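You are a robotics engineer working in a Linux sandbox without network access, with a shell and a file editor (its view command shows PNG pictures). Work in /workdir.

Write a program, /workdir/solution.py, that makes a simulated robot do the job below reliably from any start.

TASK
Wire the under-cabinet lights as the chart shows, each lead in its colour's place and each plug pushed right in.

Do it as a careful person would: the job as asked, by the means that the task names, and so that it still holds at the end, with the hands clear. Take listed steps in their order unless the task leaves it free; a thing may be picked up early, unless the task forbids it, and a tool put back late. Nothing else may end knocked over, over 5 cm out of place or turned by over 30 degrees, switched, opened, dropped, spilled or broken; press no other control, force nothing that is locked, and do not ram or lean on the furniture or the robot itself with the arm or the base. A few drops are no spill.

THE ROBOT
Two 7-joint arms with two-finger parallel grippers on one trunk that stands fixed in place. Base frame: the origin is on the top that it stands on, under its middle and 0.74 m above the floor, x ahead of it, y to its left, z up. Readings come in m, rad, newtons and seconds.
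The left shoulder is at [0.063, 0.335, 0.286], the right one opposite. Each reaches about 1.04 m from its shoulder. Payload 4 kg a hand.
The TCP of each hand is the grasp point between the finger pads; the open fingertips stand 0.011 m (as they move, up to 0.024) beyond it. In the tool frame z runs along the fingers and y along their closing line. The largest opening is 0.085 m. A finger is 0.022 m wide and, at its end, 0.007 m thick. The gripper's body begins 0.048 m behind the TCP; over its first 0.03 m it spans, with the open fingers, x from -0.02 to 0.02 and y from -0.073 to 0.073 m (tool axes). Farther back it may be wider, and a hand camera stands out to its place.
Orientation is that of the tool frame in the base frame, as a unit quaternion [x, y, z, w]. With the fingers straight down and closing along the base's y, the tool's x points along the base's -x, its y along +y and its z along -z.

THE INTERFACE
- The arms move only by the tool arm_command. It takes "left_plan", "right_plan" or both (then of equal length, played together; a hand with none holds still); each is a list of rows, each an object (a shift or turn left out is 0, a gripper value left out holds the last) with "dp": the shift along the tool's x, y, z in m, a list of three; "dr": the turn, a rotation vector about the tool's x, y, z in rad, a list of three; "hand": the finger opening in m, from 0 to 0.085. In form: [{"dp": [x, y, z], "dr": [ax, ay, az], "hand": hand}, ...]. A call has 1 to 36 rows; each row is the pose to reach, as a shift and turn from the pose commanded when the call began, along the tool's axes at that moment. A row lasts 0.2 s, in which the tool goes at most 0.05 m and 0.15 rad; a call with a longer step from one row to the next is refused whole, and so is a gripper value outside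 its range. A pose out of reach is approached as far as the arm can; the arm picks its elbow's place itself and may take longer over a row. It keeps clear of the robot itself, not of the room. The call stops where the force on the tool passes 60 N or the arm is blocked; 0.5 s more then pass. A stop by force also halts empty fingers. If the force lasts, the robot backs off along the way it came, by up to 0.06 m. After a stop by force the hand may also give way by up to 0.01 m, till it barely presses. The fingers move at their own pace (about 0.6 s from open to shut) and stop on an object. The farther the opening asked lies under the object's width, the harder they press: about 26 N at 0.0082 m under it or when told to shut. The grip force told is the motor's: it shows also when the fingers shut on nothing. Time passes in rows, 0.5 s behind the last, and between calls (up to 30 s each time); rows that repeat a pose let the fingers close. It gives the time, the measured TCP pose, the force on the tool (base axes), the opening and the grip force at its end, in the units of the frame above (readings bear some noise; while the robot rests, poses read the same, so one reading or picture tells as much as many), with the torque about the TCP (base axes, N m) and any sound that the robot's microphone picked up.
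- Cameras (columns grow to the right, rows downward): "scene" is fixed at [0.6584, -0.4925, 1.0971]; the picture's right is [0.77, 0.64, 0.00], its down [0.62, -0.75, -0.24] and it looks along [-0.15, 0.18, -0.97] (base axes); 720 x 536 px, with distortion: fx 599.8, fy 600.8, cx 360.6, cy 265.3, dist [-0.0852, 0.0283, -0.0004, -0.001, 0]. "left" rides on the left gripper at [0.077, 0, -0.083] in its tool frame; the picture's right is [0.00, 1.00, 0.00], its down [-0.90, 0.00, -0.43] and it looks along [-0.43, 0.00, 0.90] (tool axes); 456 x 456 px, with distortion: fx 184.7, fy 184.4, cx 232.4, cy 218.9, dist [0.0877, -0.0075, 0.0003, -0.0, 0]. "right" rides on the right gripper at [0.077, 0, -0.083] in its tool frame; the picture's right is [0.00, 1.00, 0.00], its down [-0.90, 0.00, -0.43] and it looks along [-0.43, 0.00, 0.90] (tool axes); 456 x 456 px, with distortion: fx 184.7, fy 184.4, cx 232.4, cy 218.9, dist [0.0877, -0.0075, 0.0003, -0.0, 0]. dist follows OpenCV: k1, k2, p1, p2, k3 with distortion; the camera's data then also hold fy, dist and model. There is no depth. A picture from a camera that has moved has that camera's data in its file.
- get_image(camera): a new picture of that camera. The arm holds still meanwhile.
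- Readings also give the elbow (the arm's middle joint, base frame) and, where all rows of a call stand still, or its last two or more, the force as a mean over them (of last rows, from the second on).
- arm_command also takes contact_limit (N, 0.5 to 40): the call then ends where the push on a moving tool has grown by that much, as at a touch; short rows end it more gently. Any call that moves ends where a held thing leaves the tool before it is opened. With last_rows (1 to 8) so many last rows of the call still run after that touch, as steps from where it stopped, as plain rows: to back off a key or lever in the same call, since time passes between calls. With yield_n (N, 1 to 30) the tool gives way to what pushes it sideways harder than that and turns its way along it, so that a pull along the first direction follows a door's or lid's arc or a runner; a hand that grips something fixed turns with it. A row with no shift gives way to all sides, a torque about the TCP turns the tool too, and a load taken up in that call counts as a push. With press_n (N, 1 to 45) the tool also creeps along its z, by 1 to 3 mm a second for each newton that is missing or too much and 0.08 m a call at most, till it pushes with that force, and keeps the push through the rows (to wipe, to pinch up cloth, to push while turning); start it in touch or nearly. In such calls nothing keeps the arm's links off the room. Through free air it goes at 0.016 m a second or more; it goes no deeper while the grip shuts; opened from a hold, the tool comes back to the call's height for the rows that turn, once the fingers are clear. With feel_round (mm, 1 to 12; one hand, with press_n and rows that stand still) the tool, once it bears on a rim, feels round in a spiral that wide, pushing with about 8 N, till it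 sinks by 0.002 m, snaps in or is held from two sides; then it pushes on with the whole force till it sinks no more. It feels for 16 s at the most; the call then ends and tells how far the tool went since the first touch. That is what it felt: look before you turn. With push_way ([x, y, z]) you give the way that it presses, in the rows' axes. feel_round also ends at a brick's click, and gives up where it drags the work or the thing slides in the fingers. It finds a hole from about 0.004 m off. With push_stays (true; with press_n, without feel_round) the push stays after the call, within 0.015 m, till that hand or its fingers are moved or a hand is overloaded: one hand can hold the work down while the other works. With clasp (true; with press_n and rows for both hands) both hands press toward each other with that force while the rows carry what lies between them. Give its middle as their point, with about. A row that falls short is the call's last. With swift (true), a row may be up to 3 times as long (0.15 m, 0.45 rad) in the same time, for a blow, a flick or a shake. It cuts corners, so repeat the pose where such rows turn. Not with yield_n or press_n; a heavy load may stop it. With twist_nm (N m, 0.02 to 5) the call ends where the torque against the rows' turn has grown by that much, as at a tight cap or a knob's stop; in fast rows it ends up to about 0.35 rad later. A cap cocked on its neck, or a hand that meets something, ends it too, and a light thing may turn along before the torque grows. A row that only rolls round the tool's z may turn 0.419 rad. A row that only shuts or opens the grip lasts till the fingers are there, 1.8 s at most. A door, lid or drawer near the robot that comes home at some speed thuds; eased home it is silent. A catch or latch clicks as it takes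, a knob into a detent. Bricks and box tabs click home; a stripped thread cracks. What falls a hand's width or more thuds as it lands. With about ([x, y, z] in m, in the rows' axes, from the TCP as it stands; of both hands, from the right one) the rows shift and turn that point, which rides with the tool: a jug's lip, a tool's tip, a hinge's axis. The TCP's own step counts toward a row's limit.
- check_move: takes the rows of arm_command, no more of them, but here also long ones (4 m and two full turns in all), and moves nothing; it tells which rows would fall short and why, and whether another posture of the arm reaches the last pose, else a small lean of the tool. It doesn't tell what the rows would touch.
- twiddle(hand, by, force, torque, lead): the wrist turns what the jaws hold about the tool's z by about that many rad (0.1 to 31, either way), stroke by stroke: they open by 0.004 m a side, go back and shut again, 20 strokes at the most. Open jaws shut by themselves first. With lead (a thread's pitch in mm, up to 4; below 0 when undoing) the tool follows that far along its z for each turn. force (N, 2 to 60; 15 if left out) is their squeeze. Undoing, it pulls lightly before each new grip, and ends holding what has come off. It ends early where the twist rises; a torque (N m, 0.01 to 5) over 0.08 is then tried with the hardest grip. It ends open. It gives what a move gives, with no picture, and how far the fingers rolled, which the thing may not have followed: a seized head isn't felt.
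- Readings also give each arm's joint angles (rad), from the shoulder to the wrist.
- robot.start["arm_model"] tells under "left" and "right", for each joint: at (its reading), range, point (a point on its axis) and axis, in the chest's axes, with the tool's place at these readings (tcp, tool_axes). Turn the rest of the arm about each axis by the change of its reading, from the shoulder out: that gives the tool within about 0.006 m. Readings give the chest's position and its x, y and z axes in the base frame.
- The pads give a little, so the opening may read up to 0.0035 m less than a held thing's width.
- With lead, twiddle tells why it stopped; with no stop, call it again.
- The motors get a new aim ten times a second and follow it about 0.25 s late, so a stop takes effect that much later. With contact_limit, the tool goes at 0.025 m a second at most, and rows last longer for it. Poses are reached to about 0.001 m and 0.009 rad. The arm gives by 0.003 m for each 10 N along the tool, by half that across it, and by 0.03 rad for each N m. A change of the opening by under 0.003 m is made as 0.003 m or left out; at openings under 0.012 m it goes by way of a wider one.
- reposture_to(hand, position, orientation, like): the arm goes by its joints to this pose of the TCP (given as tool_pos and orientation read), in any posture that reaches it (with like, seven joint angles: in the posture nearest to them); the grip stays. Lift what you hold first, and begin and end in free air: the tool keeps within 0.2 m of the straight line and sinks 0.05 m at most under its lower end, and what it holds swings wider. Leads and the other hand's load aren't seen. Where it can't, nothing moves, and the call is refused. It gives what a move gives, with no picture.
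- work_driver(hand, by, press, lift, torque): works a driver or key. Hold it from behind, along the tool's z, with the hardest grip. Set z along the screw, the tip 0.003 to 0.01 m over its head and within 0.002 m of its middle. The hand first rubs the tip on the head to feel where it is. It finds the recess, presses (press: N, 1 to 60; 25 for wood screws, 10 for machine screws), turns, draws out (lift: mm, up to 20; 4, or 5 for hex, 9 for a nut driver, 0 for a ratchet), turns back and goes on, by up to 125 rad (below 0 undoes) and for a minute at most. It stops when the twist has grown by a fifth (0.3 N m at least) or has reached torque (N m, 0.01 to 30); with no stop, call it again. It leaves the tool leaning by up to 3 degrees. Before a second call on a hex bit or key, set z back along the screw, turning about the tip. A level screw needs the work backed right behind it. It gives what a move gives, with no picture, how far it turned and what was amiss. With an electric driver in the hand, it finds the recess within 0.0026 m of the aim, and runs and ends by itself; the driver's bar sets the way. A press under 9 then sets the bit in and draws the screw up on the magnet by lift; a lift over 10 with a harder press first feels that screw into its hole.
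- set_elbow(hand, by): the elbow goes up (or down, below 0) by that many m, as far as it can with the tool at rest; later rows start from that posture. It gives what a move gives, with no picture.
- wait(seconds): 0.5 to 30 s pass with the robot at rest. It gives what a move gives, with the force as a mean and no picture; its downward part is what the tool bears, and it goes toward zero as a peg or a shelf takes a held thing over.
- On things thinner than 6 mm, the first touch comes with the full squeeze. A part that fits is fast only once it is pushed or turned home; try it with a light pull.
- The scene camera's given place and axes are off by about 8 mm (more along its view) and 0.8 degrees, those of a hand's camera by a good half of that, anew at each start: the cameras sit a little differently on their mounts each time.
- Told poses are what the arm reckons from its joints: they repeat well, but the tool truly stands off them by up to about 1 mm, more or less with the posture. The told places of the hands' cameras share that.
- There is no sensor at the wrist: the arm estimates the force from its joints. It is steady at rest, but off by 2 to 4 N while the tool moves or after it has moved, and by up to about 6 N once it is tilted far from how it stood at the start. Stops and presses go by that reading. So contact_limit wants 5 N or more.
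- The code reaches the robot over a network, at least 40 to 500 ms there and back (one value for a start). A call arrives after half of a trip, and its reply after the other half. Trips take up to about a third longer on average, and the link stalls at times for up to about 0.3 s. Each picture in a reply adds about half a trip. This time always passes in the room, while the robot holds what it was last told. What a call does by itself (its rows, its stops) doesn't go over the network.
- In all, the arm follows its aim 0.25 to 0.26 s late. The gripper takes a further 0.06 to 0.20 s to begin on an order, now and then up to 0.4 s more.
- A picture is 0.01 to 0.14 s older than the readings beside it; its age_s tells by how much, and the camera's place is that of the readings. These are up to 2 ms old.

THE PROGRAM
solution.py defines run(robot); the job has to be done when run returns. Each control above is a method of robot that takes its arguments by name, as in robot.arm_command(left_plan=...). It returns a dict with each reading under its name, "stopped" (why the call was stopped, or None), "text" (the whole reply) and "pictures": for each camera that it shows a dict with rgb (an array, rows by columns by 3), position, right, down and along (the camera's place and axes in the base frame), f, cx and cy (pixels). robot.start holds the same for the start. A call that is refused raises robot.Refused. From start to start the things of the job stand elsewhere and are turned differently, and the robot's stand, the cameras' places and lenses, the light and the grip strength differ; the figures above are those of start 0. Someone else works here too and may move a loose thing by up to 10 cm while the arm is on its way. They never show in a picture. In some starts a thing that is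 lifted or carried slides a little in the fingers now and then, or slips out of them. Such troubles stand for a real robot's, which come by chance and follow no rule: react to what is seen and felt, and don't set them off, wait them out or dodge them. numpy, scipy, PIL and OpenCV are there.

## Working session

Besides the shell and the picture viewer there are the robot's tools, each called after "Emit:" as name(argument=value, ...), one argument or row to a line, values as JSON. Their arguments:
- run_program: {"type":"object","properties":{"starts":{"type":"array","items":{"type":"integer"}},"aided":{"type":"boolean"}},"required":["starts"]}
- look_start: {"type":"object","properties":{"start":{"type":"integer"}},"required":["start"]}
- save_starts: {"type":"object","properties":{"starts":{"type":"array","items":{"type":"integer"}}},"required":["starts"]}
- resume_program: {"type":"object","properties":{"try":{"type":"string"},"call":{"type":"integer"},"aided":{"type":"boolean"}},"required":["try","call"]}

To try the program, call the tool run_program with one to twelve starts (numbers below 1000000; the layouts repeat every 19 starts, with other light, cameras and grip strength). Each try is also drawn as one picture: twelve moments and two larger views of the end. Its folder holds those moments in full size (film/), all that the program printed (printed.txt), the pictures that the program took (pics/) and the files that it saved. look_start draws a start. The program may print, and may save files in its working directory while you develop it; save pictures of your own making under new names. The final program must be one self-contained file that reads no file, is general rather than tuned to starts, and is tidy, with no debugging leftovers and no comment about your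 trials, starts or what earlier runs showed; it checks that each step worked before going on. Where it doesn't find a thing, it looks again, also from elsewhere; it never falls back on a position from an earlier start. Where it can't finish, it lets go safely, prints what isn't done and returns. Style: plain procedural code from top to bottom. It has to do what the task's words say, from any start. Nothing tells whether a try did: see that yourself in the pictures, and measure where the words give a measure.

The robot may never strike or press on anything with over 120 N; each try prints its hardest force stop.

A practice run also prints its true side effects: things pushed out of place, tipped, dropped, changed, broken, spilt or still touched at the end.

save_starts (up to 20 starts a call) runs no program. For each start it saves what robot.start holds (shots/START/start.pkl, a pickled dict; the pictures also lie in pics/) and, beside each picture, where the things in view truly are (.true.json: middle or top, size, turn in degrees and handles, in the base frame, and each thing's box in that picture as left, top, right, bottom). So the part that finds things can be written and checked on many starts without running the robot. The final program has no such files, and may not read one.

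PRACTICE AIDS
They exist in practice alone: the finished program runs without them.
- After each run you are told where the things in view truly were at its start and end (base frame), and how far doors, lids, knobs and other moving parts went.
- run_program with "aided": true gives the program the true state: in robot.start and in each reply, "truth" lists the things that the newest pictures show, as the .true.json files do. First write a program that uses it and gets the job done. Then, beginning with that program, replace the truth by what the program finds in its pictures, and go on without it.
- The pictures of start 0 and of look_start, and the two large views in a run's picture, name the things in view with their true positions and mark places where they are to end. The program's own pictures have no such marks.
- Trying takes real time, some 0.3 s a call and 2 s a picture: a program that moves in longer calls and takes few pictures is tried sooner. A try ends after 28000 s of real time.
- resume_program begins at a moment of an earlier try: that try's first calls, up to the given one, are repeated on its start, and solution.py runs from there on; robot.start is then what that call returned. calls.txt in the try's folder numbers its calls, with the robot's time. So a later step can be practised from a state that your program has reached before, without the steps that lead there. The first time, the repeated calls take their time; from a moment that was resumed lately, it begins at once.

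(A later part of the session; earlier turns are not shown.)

View /workdir/v/a.png

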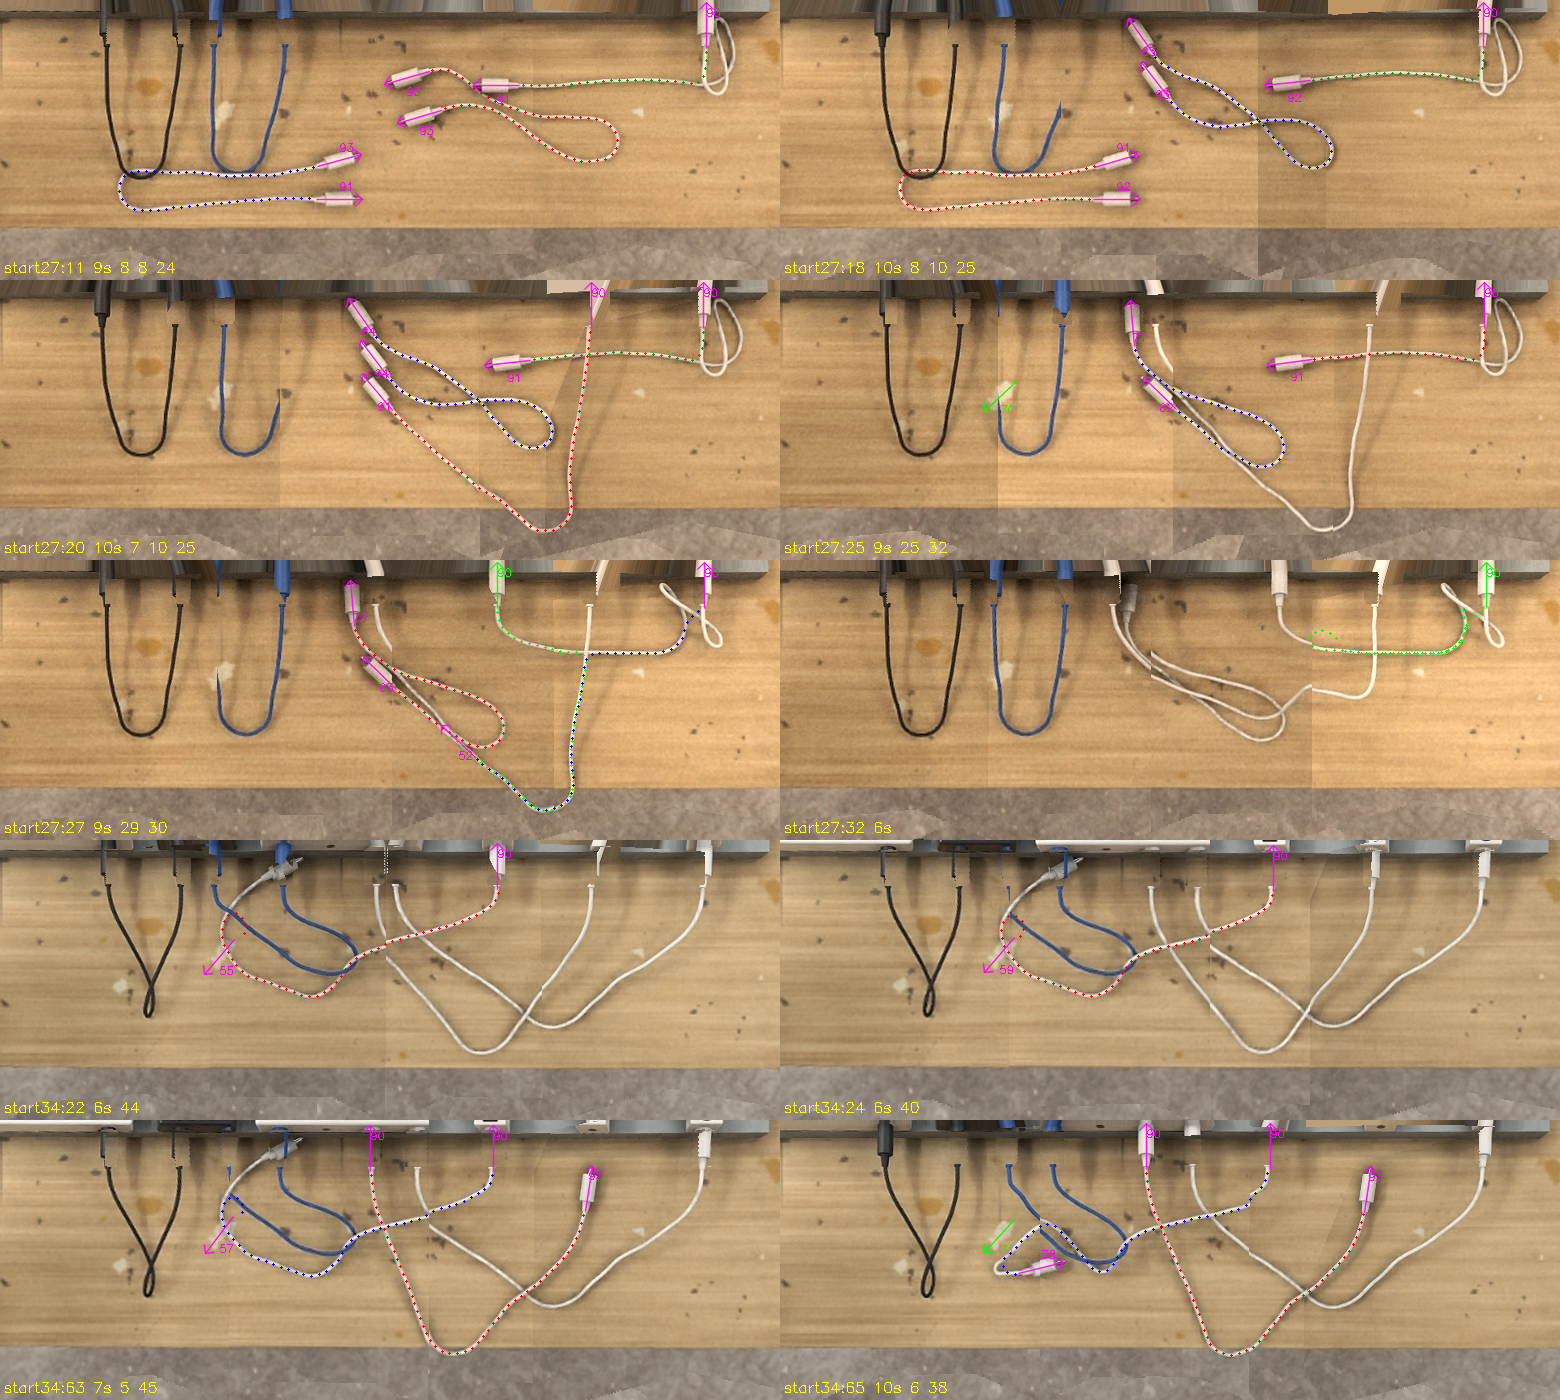

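```bash
cd /workdir && ls && wc -l src/*.py dbg.py && cat src/00_head.py src/10_motion.py src/20_camera.py
```

```text
ba.py
base.py
build.sh
cal0.pkl
cal7.pkl
common.py
dbg.py
e1.py
exp1.py
exp2.py
exp3.py
mkresume.py
pics
resume_state.py
runs
shots
smoke.py
solution.py
src
src_v1
src_v2
start0
t_1.py
t_cal.py
t_ch.py
t_det.py
t_g.py
t_l.py
t_lay.py
t_mos.py
t_p.py
t_push.py
t_s.py
t_seq.py
t_tr.py
t_w2.py
v
   64 src/00_head.py
  114 src/10_motion.py
   72 src/20_camera.py
  111 src/30_rail.py
  268 src/40_leads.py
  370 src/50_handle.py
  107 src/90_run.py
  113 dbg.py
 1219 total
"""Wire the under-cabinet lights as the chart shows, with the right hand and its camera."""
import cv2
import numpy as np
from scipy.ndimage import maximum_filter, minimum_filter
from scipy.optimize import least_squares, minimize
from scipy.spatial.transform import Rotation

# The rail, in m from the driver's socket: x along the rail, y into the sockets.
SOCKETS = {
    "driver OUT": 0.0, "dimmer IN": 0.065, "dimmer OUT": 0.109, "splitter IN": 0.172,
    "splitter 1": 0.214, "splitter 2": 0.255, "splitter 3": 0.296,
    "light 1": 0.387, "light 2": 0.487, "light 3": 0.587,
}
SOCKET_Z = 0.031
BOX_TOP = 0.043
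PLATE = (-0.127, 0.648, -0.002, 0.088)
BENCH_EDGE = -0.218

# What the chart shows.
CHART = [
    ("black", "driver OUT", "dimmer IN"),
    ("blue", "dimmer OUT", "splitter IN"),
    ("white", "splitter 3", "light 3"),
    ("white", "splitter 2", "light 2"),
    ("white", "splitter 1", "light 1"),
]

# A plug, in m from the middle of its body.
PLUG_RADIUS = 0.007
BODY_HALF = 0.0137
PLUG_HALF = 0.023
SEATED_OUT = 0.0125
CABLE_RADIUS = 0.002
CABLE_LENGTH = {"black": 0.275, "blue": 0.275, "white": 0.412}

# The robot.
SHOULDER = np.array([0.06, -0.333, 0.286])
WRIST_TO_TCP = 0.31
FINGER_END = 0.024
CAMERA_IN_TOOL = np.array([0.077, 0.0, -0.083])
NARROW = 0.024
HOVER_Z = 0.09
DOWN = np.diag([-1.0, 1.0, -1.0])
UP = np.array([0.0, 0.0, 1.0])

state = {}


def turn(vector):
    return Rotation.from_rotvec(vector).as_matrix()


def unit(vector):
    return np.asarray(vector, float) / np.linalg.norm(vector)


def level(heading):
    return np.array([np.cos(heading), np.sin(heading), 0.0])


def wrap(angle):
    return (angle + np.pi) % (2 * np.pi) - np.pi


# ---------------------------------------------------------------- moving the arms

def pose(side="right"):
    reply = state["reply"]
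    return (np.array(reply[side + "_tool_pos"], float),
            Rotation.from_quat(reply[side + "_orientation"]).as_matrix())


def tool_axes(heading, pitch=0.0, roll=0.0):
    """Fingers down, camera on the far side from the heading; pitch swings the fingers towards the heading."""
    return Rotation.from_euler("ZXY", [heading, roll, -pitch]).as_matrix() @ DOWN


def wrist_from_shoulder(place, axes):
    return place - WRIST_TO_TCP * axes[:, 2] - SHOULDER


def lean_and_spin(place, axes):
    """The tool's lean from upright, and its heading counted within the one turn that the wrist has."""
    axis = np.cross(-UP, axes[:, 2])
    size = np.linalg.norm(axis)
    lean = axis * (np.arctan2(size, -axes[2, 2]) / size if size > 1e-9 else 1.0)
    upright = turn(-lean) @ axes
    wrist = wrist_from_shoulder(place, axes)
    bearing = np.arctan2(wrist[1], wrist[0])
    return lean, bearing + (np.arctan2(-upright[1, 0], -upright[0, 0]) - bearing) % (2 * np.pi)


def strain(place, axes):
    """How far a pose lies outside what the right arm reaches with ease (0 inside), in m."""
    wrist = wrist_from_shoulder(place, axes)
    reach = np.linalg.norm(wrist)
    spin = lean_and_spin(place, axes)[1] - np.arctan2(wrist[1], wrist[0])
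    return (max(0.0, reach - 0.70) + max(0.0, 0.275 - np.hypot(wrist[0], wrist[1]))
            + 0.2 * max(0.0, abs(spin - np.pi) - 2.65))


def listen(reply):
    """Keep the reply, and count the plugs that were heard to pop out."""
    state["reply"] = reply
    state["pops"] += heard("pop")
    return reply


def heard(sound):
    return str(state["reply"].get("heard")).count(sound)


def command(robot, rows, side="right", **options):
    return listen(robot.arm_command(**{side + "_plan": rows}, **options))


def move(robot, way, side="right", step=0.045, opening=None, **options):
    """Go through the poses of way; True if the last one was reached."""
    start = state["aim"].get(side) or pose(side)
    poses = []
    for (p0, a0), (p1, a1) in zip([start] + way, way):
        (lean0, spin0), (lean1, spin1) = lean_and_spin(p0, a0), lean_and_spin(p1, a1)
        spin = spin1 - spin0 if side == "right" else wrap(spin1 - spin0)
        count = max(np.linalg.norm(p1 - p0) / step, np.hypot(np.linalg.norm(lean1 - lean0), spin) / 0.135, 1)
        count = int(np.ceil(count))
        for share in np.arange(1, count + 1) / count:
            poses.append((p0 + share * (p1 - p0),
                          turn(lean0 + share * (lean1 - lean0)) @ turn(UP * (spin0 + share * spin)) @ DOWN))
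    for first in range(0, len(poses), 20):
        part = poses[first:first + 20]
        rows = [{"dp": (start[1].T @ (p - start[0])).tolist(),
                 "dr": Rotation.from_matrix(start[1].T @ a).as_rotvec().tolist()} for p, a in part]
        if opening is not None:
            rows[0]["hand"] = opening
        reply = command(robot, rows, side, **options)
        start = state["aim"][side] = part[-1]
        if reply["stopped"] or np.linalg.norm(pose(side)[0] - start[0]) > 0.006:
            state["aim"][side] = None
            return False
    return True


def set_fingers(robot, opening):
    return command(robot, [{"hand": opening}])["right_opening"]


def park_left_hand(robot):
    """Up from over the chart, then back and aside."""
    place, axes = pose("left")
    raised = np.array([min(place[0], 0.48), place[1], 0.37])
    move(robot, [(raised, axes)], "left")
    move(robot, [(np.array([0.36, 0.25, 0.39]), axes)], "left")


def ready_right_hand(robot):
    """Into the posture from which the wrist can turn to every plug."""
    orientation = Rotation.from_matrix(tool_axes(np.pi / 2)).as_quat().tolist()
    listen(robot.reposture_to(hand="right", position=[0.45, -0.50, 0.32], orientation=orientation,
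                              like=[-0.4, 0.3, 0.0, 1.5, 0.0, 1.35, -1.15]))
    state["aim"]["right"] = None


def raise_elbow(robot):
    if abs(state["reply"]["right_joint angles"][2]) > 0.4:
        listen(robot.set_elbow(hand="right", by=0.15))


def camera_pose(target, eye, axes):
    """The tool's pose with its camera at eye, swung round target as far as the arm's reach needs."""
    options = []
    for roll in np.radians(np.arange(-45, 46, 3)):
        swing = turn([0.0, -roll, 0.0])
        place = target + swing @ (eye - target - axes @ CAMERA_IN_TOOL)
        place[2] = max(place[2], HOVER_Z)
        options.append((strain(place, swing @ axes) + 0.01 * abs(roll), place, swing @ axes))
    return min(options, key=lambda option: option[0])[1:]


# ---------------------------------------------------------------- pictures

def corrected(picture, error):
    """The picture with its camera shifted and turned by error, given in the camera's own axes."""
    axes = np.stack([picture["right"], picture["down"], picture["along"]], axis=1)
    right, down, along = (axes @ turn(error[3:])).T
    return dict(picture, position=picture["position"] + axes @ error[:3], right=right, down=down, along=along)


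def project(picture, points):
    offset = np.asarray(points, float) - picture["position"]
    depth = np.maximum(offset @ picture["along"], 1e-3)
    x = np.clip(offset @ picture["right"] / depth, -1.6, 1.6)
    y = np.clip(offset @ picture["down"] / depth, -1.6, 1.6)
    k1, k2, p1, p2, k3 = picture["dist"]
    r2 = x * x + y * y
    gain = 1 + r2 * (k1 + r2 * (k2 + r2 * k3))
    return np.stack([picture["cx"] + picture["f"] * (x * gain + 2 * p1 * x * y + p2 * (r2 + 2 * x * x)),
                     picture["cy"] + picture["fy"] * (y * gain + p1 * (r2 + 2 * y * y) + 2 * p2 * x * y)], axis=-1)


def sample(picture, points):
    """The colours that the picture shows at a grid of points, and where it shows them at all."""
    pixels = project(picture, points).astype(np.float32)
    colours = cv2.remap(picture["rgb"].astype(np.float32), pixels, None, cv2.INTER_CUBIC,
                        borderMode=cv2.BORDER_REPLICATE)
    return np.maximum(colours, 1.0), cv2.remap(picture["clear"], pixels, None, cv2.INTER_NEAREST) > 0


def plane(origin, across, along, shape, cell):
    """A grid of points: columns go across, rows go along."""
    rows, columns = np.mgrid[:shape[0], :shape[1]] * cell
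    return origin + columns[..., None] * np.asarray(across) + rows[..., None] * np.asarray(along)


def without(picture, points):
    """The picture with the outline of these points marked as hidden."""
    clear = picture["clear"].copy()
    cv2.fillConvexPoly(clear, cv2.convexHull(np.rint(project(picture, points)).astype(np.int32)), 0)
    return dict(picture, clear=clear)


def without_gripper(picture, place, axes, opening):
    half = opening / 2 + 0.011
    corners = [(0.013, half, FINGER_END + 0.003), (0.018, half + 0.022, -0.018), (0.022, 0.08, -0.05),
               (0.045, 0.08, -0.09)]
    points = np.array([(x, side * y, z) for x, y, z in corners for side in (-1, 1)])
    return without(picture, place + points @ axes.T)


def take_picture(robot, camera):
    reply = robot.get_image(camera=camera)
    state["pops"] += str(reply.get("heard")).count("pop")
    picture = reply["pictures"][camera]
    return dict(picture, clear=np.ones(picture["rgb"].shape[:2], np.uint8))


def hand_picture(robot):
    picture = corrected(take_picture(robot, "right"), state["camera error"])
    return without_gripper(picture, *pose(), state["reply"]["right_opening"])


def peak(scores):
    """Row, column and height of the highest score, between the cells."""
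    row, column = np.unravel_index(scores.argmax(), scores.shape)
    padded = np.pad(scores, 1, mode="reflect")
    place = []
    for index, (a, b, c) in ((row, padded[row:row + 3, column + 1]), (column, padded[row + 1, column:column + 3])):
        place.append(index + (a - c) / (2 * min(a - 2 * b + c, -1e-9)))
    return place[0], place[1], scores[row, column]
```

```bash
cd /workdir && cat src/30_rail.py src/40_leads.py
```

```text
# ---------------------------------------------------------------- the rail and its sockets

def on_rail(rail, x, y, z):
    """A point given in the rail's axes; the rail is (x, y, turn) of the driver's socket."""
    return np.array([rail[0], rail[1], z]) + x * level(rail[2]) + y * level(rail[2] + np.pi / 2)


def rail_coordinates(rail, points):
    offsets = np.asarray(points)[..., :2] - rail[:2]
    return offsets @ level(rail[2])[:2], offsets @ level(rail[2] + np.pi / 2)[:2]


def socket_place(rail, name):
    return on_rail(rail, SOCKETS[name], 0.0, SOCKET_Z)


def find_rail(picture):
    """The rail's pose from its pattern of pale and dark tops, and how well that fits."""
    cell = 0.002
    y, x = np.mgrid[-0.014:0.09:cell, -0.13:0.65:cell]
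    pattern = np.full(x.shape, 0.4, np.float32)
    for low, high, shade in ((-0.107, 0.022, 1.0), (0.046, 0.128, 0.2), (0.152, 0.316, 1.0)):
        pattern[(x > low) & (x < high) & (y > 0) & (y < 0.052)] = shade
    for name in ("light 1", "light 2", "light 3"):
        pattern[np.hypot(x - SOCKETS[name], y - 0.045) < 0.028] = 0.95
        pattern[(abs(x - SOCKETS[name]) < 0.014) & (y > 0) & (y < 0.024)] = 0.9
    best = (-1.0, None)
    for angle in np.radians(np.arange(-20, 20.1, 1.0)):
        across, along = level(angle), level(angle + np.pi / 2)
        origin = np.array([0.55, -0.15, BOX_TOP]) - 0.65 * across - 0.3 * along
        colours, _ = sample(picture, plane(origin, across, along, (300, 650), cell))
        row, column, score = peak(cv2.matchTemplate(colours[..., 2].copy(), pattern, cv2.TM_CCOEFF_NORMED))
        if score > best[0]:
            corner = origin + (column * cell - x[0, 0]) * across + (row * cell - y[0, 0]) * along
            best = (score, np.array([corner[0], corner[1], angle]))
    return best[1], best[0]


def find_holes(picture, rail, slack):
    """The pixels of the sockets on the pale boxes, looked for within slack of where the rail puts them."""
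    cell, half = 0.0005, 12
    radius = np.hypot(*np.mgrid[-half:half + 1, -half:half + 1]) * cell
    across, inward = level(rail[2]), level(rail[2] + np.pi / 2)
    sights = {name: socket_place(rail, name) - picture["position"] for name in SOCKETS if "dimmer" not in name}
    names = [name for name, sight in sights.items() if np.linalg.norm(sight) < 0.26 and unit(sight) @ inward > 0.42]
    holes = {}
    for name in names:
        blur = 0.7 * np.linalg.norm(sights[name]) / picture["f"] / cell
        holes[name] = cv2.GaussianBlur((radius > 0.0032).astype(np.float32), (0, 0), sigmaX=blur,
                                       sigmaY=blur / (unit(sights[name]) @ inward))
    reach = int(slack / cell) + half
    best = (0.0, {})
    for depth in np.linspace(-slack, slack, 2 * int(slack / 0.005) + 1):
        maps = {}
        for name, hole in holes.items():
            origin = socket_place(rail, name) + depth * inward - reach * cell * (across + UP)
            colours, seen = sample(picture, plane(origin, across, UP, (2 * reach + 1,) * 2, cell))
            scores = cv2.matchTemplate(colours.mean(axis=2), hole, cv2.TM_CCOEFF_NORMED)
            whole = cv2.erode(seen.astype(np.uint8), np.ones_like(hole, np.uint8))[half:-half, half:-half]
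            maps[name] = (origin, scores * whole)
        if not maps:
            break
        votes = sum(cv2.dilate(np.maximum(scores - 0.7, 0), np.ones((7, 7))) for _, scores in maps.values())
        row, column, vote = peak(cv2.blur(votes, (5, 5)))
        if vote > best[0]:
            best = (vote, {})
            for name, (origin, scores) in maps.items():
                rows, columns = np.indices(scores.shape)
                r, c, score = peak(np.where(np.hypot(rows - row, columns - column) * cell < 0.004, scores, 0.0))
                if score > 0.78:
                    best[1][name] = project(picture, origin + (c + half) * cell * across + (r + half) * cell * UP)
    return best[1]


def fit_rail_and_camera(pictures, rail):
    """The rail's pose and the hand camera's error that make all pictures agree, and whether they do."""
    values = np.r_[rail, np.zeros(6)]
    spread = np.array([0.05, 0.05, 0.05, 0.005, 0.005, 0.008, 0.01, 0.01, 0.01])
    guess = values.copy()
    for slack in (0.035, 0.012, 0.004):
        holes = [find_holes(corrected(picture, values[3:]), values[:3], slack) for picture in pictures]

        def misses(trial):
            parts = [0.3 * (trial - guess) / spread]
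            for picture, found in zip(pictures, holes):
                camera = corrected(picture, trial[3:])
                parts += [project(camera, socket_place(trial, name)) - pixel for name, pixel in found.items()]
            return np.concatenate(parts)

        values = least_squares(misses, values, loss="soft_l1", f_scale=0.5, x_scale=spread).x
    errors = np.linalg.norm(misses(values)[9:].reshape(-1, 2), axis=1)
    good = np.sum(errors < 0.8) >= max(14, 0.8 * len(errors)) and sum(map(bool, holes)) >= len(pictures) - 1
    return values[:3], values[3:], good


def measure_rail(robot, rail):
    """Look into the sockets from several sides; this also tells how the camera sits on the hand."""
    views = [(0.09, 0.17, 90, 90), (0.24, 0.16, 62, 62), (0.48, 0.17, 90, 90), (0.28, 0.16, 120, 120),
             (0.24, 0.18, 90, 180), (0.40, 0.21, 90, 265), (0.20, 0.21, 90, 270)]
    state["camera error"] = np.zeros(6)
    pictures = []
    for x, distance, bearing, heading in views:
        target = on_rail(rail, x, 0.0, SOCKET_Z)
        toward = level(rail[2] + np.radians(bearing))
        axes = turn(np.radians(33) * np.cross(toward, UP)) @ tool_axes(rail[2] + np.radians(heading))
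        place, axes = camera_pose(target, target + distance * unit(UP - toward), axes)
        move(robot, [(place, axes)] if pictures else [(place + 0.07 * UP, axes), (place, axes)], opening=NARROW)
        pictures.append(hand_picture(robot))
    return fit_rail_and_camera(pictures, rail)


# ---------------------------------------------------------------- finding plugs and following cables

CELL = 0.001
LEAD_PLANE = 0.006
WAYS = 48
STRIDE = 0.004
MISSING = 50.0


def colour_maps(colours, seen):
    """How white, blue and black each cell is (0 to 1), against the bench round it."""
    if not seen.any():
        return {colour: np.zeros(seen.shape, np.float32) for colour in CABLE_LENGTH}
    filled = np.where(seen[..., None], colours, np.median(colours[seen], axis=0))
    bench = cv2.medianBlur(np.clip(filled, 1, 255).astype(np.uint8), 61).astype(np.float32)
    red, _, blue = np.moveaxis(cv2.GaussianBlur(filled.astype(np.float32), (0, 0), 0.6) / bench, 2, 0)
    maps = {"white": np.clip((blue - 1.06) / 0.5, 0, 1) * np.clip((red - 0.62) / 0.2, 0, 1),
            "blue": np.clip((blue / red - 1.3) / 1.1, 0, 1) * np.clip((0.85 - red) / 0.15, 0, 1),
            "black": np.clip((0.8 - red) / 0.4, 0, 1) * np.clip((2.3 - blue / red) / 0.5, 0, 1)}
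    maps["black"] *= 1 - cv2.dilate((maps["blue"] > 0.5).astype(np.uint8), np.ones((3, 3), np.uint8))
    return {colour: (values * seen).astype(np.float32) for colour, values in maps.items()}


def plan_view(pictures, low, high, height=LEAD_PLANE):
    """A plan of what is in front of the rail between two corners (base x, y), each part from the nearest picture."""
    origin = np.array([low[0], low[1], height])
    shape = (round((high[1] - low[1]) / CELL), round((high[0] - low[0]) / CELL))
    points = plane(origin, [1, 0, 0], [0, 1, 0], shape, CELL)
    along, inward = rail_coordinates(state["rail"], points)
    bare = (inward < PLATE[2] - 0.002) | (along < PLATE[0] - 0.03) | (along > PLATE[1] + 0.03)
    bare &= np.hypot(points[..., 0] - SHOULDER[0], points[..., 1] - SHOULDER[1]) > 0.065
    view = {colour: np.zeros(shape, np.float32) for colour in CABLE_LENGTH}
    nearest, source = np.full(shape, np.inf), np.zeros(shape, np.uint8)
    for index, picture in enumerate(pictures):
        colours, seen = sample(picture, points)
        distance = np.where(seen & bare, np.linalg.norm(points - picture["position"], axis=2), np.inf)
        for colour, values in colour_maps(colours, seen & bare).items():
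            view[colour] = np.where(distance < nearest, values, view[colour])
        source[distance < nearest] = index
        nearest = np.minimum(nearest, distance)
    seen = np.isfinite(nearest)
    seams = cv2.morphologyEx(source, cv2.MORPH_GRADIENT, np.ones((15, 21), np.uint8)) > 0
    fixed = ~bare
    for name in state["seated"]:
        fixed |= (abs(along - SOCKETS[name]) < 0.01) & (inward > -0.04)
    loose = ((view["white"] > 0.35) | (view["blue"] > 0.35) | (view["black"] > 0.7)) & (inward > BENCH_EDGE + 0.006)
    _, labels, boxes, _ = cv2.connectedComponentsWithStats(cv2.dilate(loose.astype(np.uint8), np.ones((3, 3), np.uint8)))
    loose &= (boxes[:, 2:4].max(axis=1) * CELL > 0.035)[labels]
    bulky = cv2.morphologyEx(loose.astype(np.uint8), cv2.MORPH_OPEN, cv2.getStructuringElement(cv2.MORPH_ELLIPSE, (11, 11)))
    return dict(view, origin=origin[:2], seen=seen, seams=seams, pictures=pictures, fixed=fixed.astype(np.float32),
                clutter=(loose | fixed).astype(np.float32), bulky=(bulky | fixed).astype(np.float32))


def bench_picture(robot):
    """A picture of the hand's camera in which the seated plugs count as hidden."""
    picture = hand_picture(robot)
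    for name in state["seated"]:
        picture = without(picture, [on_rail(state["rail"], SOCKETS[name] + x, y, SOCKET_Z + z)
                                    for x in (-0.008, 0.008) for y in (0.0, -0.03) for z in (-0.005, 0.006)])
    return picture


def read(view, values, points):
    """A map's values at points of the bench; 0 outside."""
    cells = ((np.asarray(points)[..., :2] - view["origin"]) / CELL).astype(np.float32)
    flat = cv2.remap(values, cells.reshape(-1, cells.shape[-2], 2), None, cv2.INTER_LINEAR)
    return flat.reshape(cells.shape[:-1])


def half_width(along):
    """A plug's outline with the start of its cable; the bright pin is left out."""
    return np.interp(along, [-PLUG_HALF - 0.0005, -PLUG_HALF, -BODY_HALF - 0.001, -BODY_HALF - 0.0005,
                             BODY_HALF + 0.0005, BODY_HALF + 0.001],
                     [0.0018, 0.0028, 0.0036, PLUG_RADIUS, PLUG_RADIUS, -0.002])


def plug_shape(along, across):
    """The outline as a soft mask, and the patch over which it is compared."""
    shape = np.clip((half_width(along) - abs(across)) / 0.002 + 0.5, 0, 1)
    patch = (along > -0.031) & (along < 0.02) & (abs(across) < np.maximum(half_width(along) + 0.0035, 0.007))
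    return shape, patch & ~((along > BODY_HALF + 0.001) & (abs(across) < 0.0028))


def likeness(covariance, variance, shape_variance):
    """The correlation with the outline, lessened where the contrast is weak."""
    return covariance / np.sqrt((variance + 0.012) * shape_variance)


def settle_plug(view, colour, centre, heading):
    """The nearby pose at which the plug's outline fits best."""
    across, along = np.mgrid[-0.012:0.0121:CELL, -0.032:0.0211:CELL]
    shape, patch = plug_shape(along, across)
    along, across, shape = along[patch], across[patch], shape[patch] - shape[patch].mean()

    def misfit(values):
        ahead, aside = level(values[2] / 15)[:2], level(values[2] / 15 + np.pi / 2)[:2]
        found = read(view, view[colour], values[:2] * CELL + np.outer(along, ahead) + np.outer(across, aside))
        return -likeness(np.mean(found * shape), found.var(), shape.var())

    start = np.r_[np.asarray(centre[:2]) / CELL, heading * 15]
    fit = minimize(misfit, start, method="Nelder-Mead",
                   options={"initial_simplex": start + np.vstack([np.zeros(3), np.eye(3)]), "xatol": 0.05, "fatol": 1e-3})
    return {"colour": colour, "centre": fit.x[:2] * CELL, "heading": wrap(fit.x[2] / 15), "score": -fit.fun}


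def find_plugs(view, colour, least=0.5):
    """All that looks like a loose plug of this colour, best first; one body may come up pointing both ways."""
    values = view[colour]
    y, x = np.mgrid[-0.033:0.0331:CELL, -0.033:0.0331:CELL]
    headings = np.arange(24) * np.pi / 12
    scores = []
    for heading in headings:
        shape, patch = plug_shape(x * np.cos(heading) + y * np.sin(heading), y * np.cos(heading) - x * np.sin(heading))
        weight = (patch / patch.sum()).astype(np.float32)
        mean, square, covariance = (
            cv2.filter2D(source, -1, kernel.astype(np.float32), borderType=cv2.BORDER_CONSTANT)
            for source, kernel in ((values, weight), (values ** 2, weight), (values, weight * (shape - shape[patch].mean()))))
        scores.append(likeness(covariance, np.maximum(square - mean ** 2, 0), shape[patch].var()))
    scores = np.array(scores)
    tops = (scores > least - 0.05) & (scores == maximum_filter(scores, (7, 13, 13), mode=("wrap", "nearest", "nearest")))
    found = sorted(zip(scores[tops], *np.nonzero(tops)), reverse=True)[:40]
    fitted = [settle_plug(view, colour, view["origin"] + CELL * np.array([column, row]), headings[way])
              for _, way, row, column in found]
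    plugs = []
    for plug in sorted(fitted, key=lambda plug: -plug["score"]):
        rivals = [other for other in plugs if same_body(plug, other)]
        reverse = len(rivals) == 1 and abs(wrap(plug["heading"] - rivals[0]["heading"])) > 2.6
        if plug["score"] > least and (not rivals or (reverse and plug["score"] > rivals[0]["score"] - 0.12)):
            plugs.append(dict(plug, reversed=reverse))
    return plugs


def same_body(plug, other):
    if "socket" in plug or "socket" in other:
        return plug.get("socket") == other.get("socket")
    offset = other["centre"] - plug["centre"]
    ahead = level(plug["heading"])[:2]
    return abs(offset @ ahead) < 0.02 and abs(offset[0] * ahead[1] - offset[1] * ahead[0]) < 0.0105


def cable_costs(view, colour):
    """For each direction and cell, how little it looks as if a cable of this colour ran through (0 to 3)."""
    values = view[colour]
    y, x = np.mgrid[-7:8, -7:8]
    ridges = []
    for heading in np.arange(WAYS // 2) * 2 * np.pi / WAYS:
        along, across = x * np.cos(heading) + y * np.sin(heading), y * np.cos(heading) - x * np.sin(heading)
        kernel = np.exp(-0.5 * (along / 3.0) ** 2 - 0.5 * (across / 0.7) ** 2).astype(np.float32)
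        ridges.append(cv2.filter2D(values, -1, kernel / kernel.sum()))
    ridges = np.array(ridges)
    costs = 1 - ridges / np.maximum(maximum_filter(ridges.max(axis=0), 5), 0.4)
    costs += 2 * np.clip((costs - 0.7) / 0.3, 0, 1)
    covered = maximum_filter(np.max([view[other] for other in CABLE_LENGTH if other != colour], axis=0), 3)
    most = np.minimum(np.where(view["seams"], 1.0, 3.0), np.interp(covered, [0.2, 0.6, 1.0], [3.0, 0.8, 0.5]))
    most = np.where(minimum_filter(view["seen"], 5), most, 0.6)
    return np.clip(costs, 0.5 * view["bulky"], most).astype(np.float32)


def mark_taken(view, costs, cable):
    """Make it dear for another way to run along a cable that is already accounted for."""
    cells = np.rint((cable - view["origin"]) / CELL).astype(int)
    for start, end in zip(cells, cells[1:]):
        way = round(np.arctan2(*(end - start)[::-1]) * WAYS / (2 * np.pi))
        column, row = np.maximum((start + end) // 2 - 3, 0)
        for near in np.arange(way - 3, way + 4) % (WAYS // 2):
            patch = costs[near, row:row + 7, column:column + 7]
            patch[:] = np.maximum(patch, 0.6)


def follow_cable(view, costs, plug, others):
    """The cheapest smooth way from plug to each of the others, as (cost, points); and the points as far as the cable
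    can be seen at all. A way should have a cable's length, but seems shorter where the cable is curled up."""
    length = CABLE_LENGTH[plug["colour"]]
    vectors = np.array([level(way * 2 * np.pi / WAYS)[:2] for way in range(WAYS)])
    aside, bend = (grid.ravel() for grid in np.mgrid[-3:4, -3:4])
    place = cable_end(plug) + np.outer(aside * CELL, level(plug["heading"] + np.pi / 2)[:2])
    way = (round((plug["heading"] + np.pi) * WAYS / (2 * np.pi)) + bend) % WAYS
    cost = 0.05 * (aside ** 2 + bend ** 2)
    history = []
    best = [(np.inf, 0, 0)] * len(others)
    farthest = (np.inf, 0, 0)
    bends = np.arange(-3, 4)
    for step in range(int((length + 0.05) / STRIDE)):
        parent = np.repeat(np.arange(len(cost)), len(bends))
        bend = np.tile(bends, len(cost))
        way = (way[parent] + bend) % WAYS
        place = place[parent] + STRIDE * vectors[way]
        column, row = np.rint((place - view["origin"]) / CELL).astype(int).T
        inside = (row >= 0) & (row < costs.shape[1]) & (column >= 0) & (column < costs.shape[2])
        cost = cost[parent] + 0.08 * bend ** 2 + np.where(
            inside, costs[way % (WAYS // 2), row * inside, column * inside], 0.6)
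        order = np.argsort(cost)
        order = order[cost[order] < cost[order[0]] + 20]
        keys = ((row[order] + 500) // 2 * 2000 + (column[order] + 500) // 2) * WAYS + way[order]
        keep = order[np.sort(np.unique(keys, return_index=True)[1])][:6000]
        place, way, cost = place[keep], way[keep], cost[keep]
        history.append((place, parent[keep]))
        excess = (step + 1) * STRIDE - length
        if excess < 0:
            farthest = min(farthest, (cost[0] - 0.4 * step, step, 0))
        misfit = (excess / 0.01) ** 2 if excess > 0 else min((excess / 0.012) ** 2, 8 - 50 * excess)
        for index, other in enumerate(others if excess > -0.55 * length else []):
            total = (cost + np.sum((place - cable_end(other)) ** 2, axis=1) / 0.004 ** 2
                     + 8 * (1 - vectors[way] @ level(other["heading"])[:2]) + misfit)
            best[index] = min(best[index], (total.min(), step, total.argmin()))
    ways = []
    for total, step, index in best + [farthest]:
        points = []
        for place, parent in history[step::-1]:
            points.append(place[index])
            index = parent[index]
        ways.append((total, np.array(points[::-1])))
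    return ways[:-1], ways[-1][1]


def cable_end(plug):
    return plug["centre"] - PLUG_HALF * level(plug["heading"])[:2]


def seated_plug(view, name, colour):
    """A plug in its socket, where the plan shows it: it stands higher than the bench."""
    heading = state["rail"][2] + np.pi / 2
    end = socket_place(state["rail"], name) - (SEATED_OUT + PLUG_HALF) * level(heading)
    eye = min((picture["position"] for picture in view["pictures"]), key=lambda eye: np.linalg.norm(eye - end))
    end = eye + (end - eye) * (eye[2] - LEAD_PLANE) / (eye[2] - end[2])
    return {"colour": colour, "centre": (end + PLUG_HALF * level(heading))[:2], "heading": heading, "score": 0.9,
            "reversed": False, "socket": name}


def find_leads(view, colour, count, sockets):
    """The likeliest set of up to count leads, as (cost, plug, plug), and all plugs; some stand in these sockets.

    A plug's "cable" holds the points of its cable, from the plug on."""
    plugs = [seated_plug(view, name, colour) for name in sockets] + find_plugs(view, colour)[:16]
    costs = cable_costs(view, colour)
    for shade, *names in CHART:
        if shade == colour and set(names) <= state["seated"]:
            first, second = (seated_plug(view, name, colour) for name in names)
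            cost, cable = follow_cable(view, costs, first, [second])[0][0]
            if cost < MISSING:
                mark_taken(view, costs, cable)
    links = []
    for index, plug in enumerate(plugs):
        if plug["reversed"] or plug["score"] < 0.7:
            continue
        others = [other for other in plugs[index + 1:] if "socket" not in other and not same_body(plug, other)]
        ways, plug["cable"] = follow_cable(view, costs, plug, others)
        links += [(cost + 40 * (1.8 - plug["score"] - other["score"]),
                   dict(plug, cable=cable), dict(other, cable=cable[::-1]))
                  for other, (cost, cable) in zip(others, ways)]
    links = sorted((link for link in links if link[0] < MISSING), key=lambda link: link[0])
    return best_set(links, count)[1], [plug for plug in plugs if "cable" in plug]


def best_set(links, count):
    """The cheapest choice of count links that share no plug; a lead left out has its cost, too."""
    best = (MISSING * count, [])
    for index, link in enumerate(links):
        if count == 0 or count * link[0] >= best[0]:
            break
        rest = [other for other in links[index + 1:]
                if not any(same_body(mine, theirs) for mine in link[1:] for theirs in other[1:])]
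        cost, chosen = best_set(rest, count - 1)
        if link[0] + cost < best[0]:
            best = (link[0] + cost, [link] + chosen)
    return best
```

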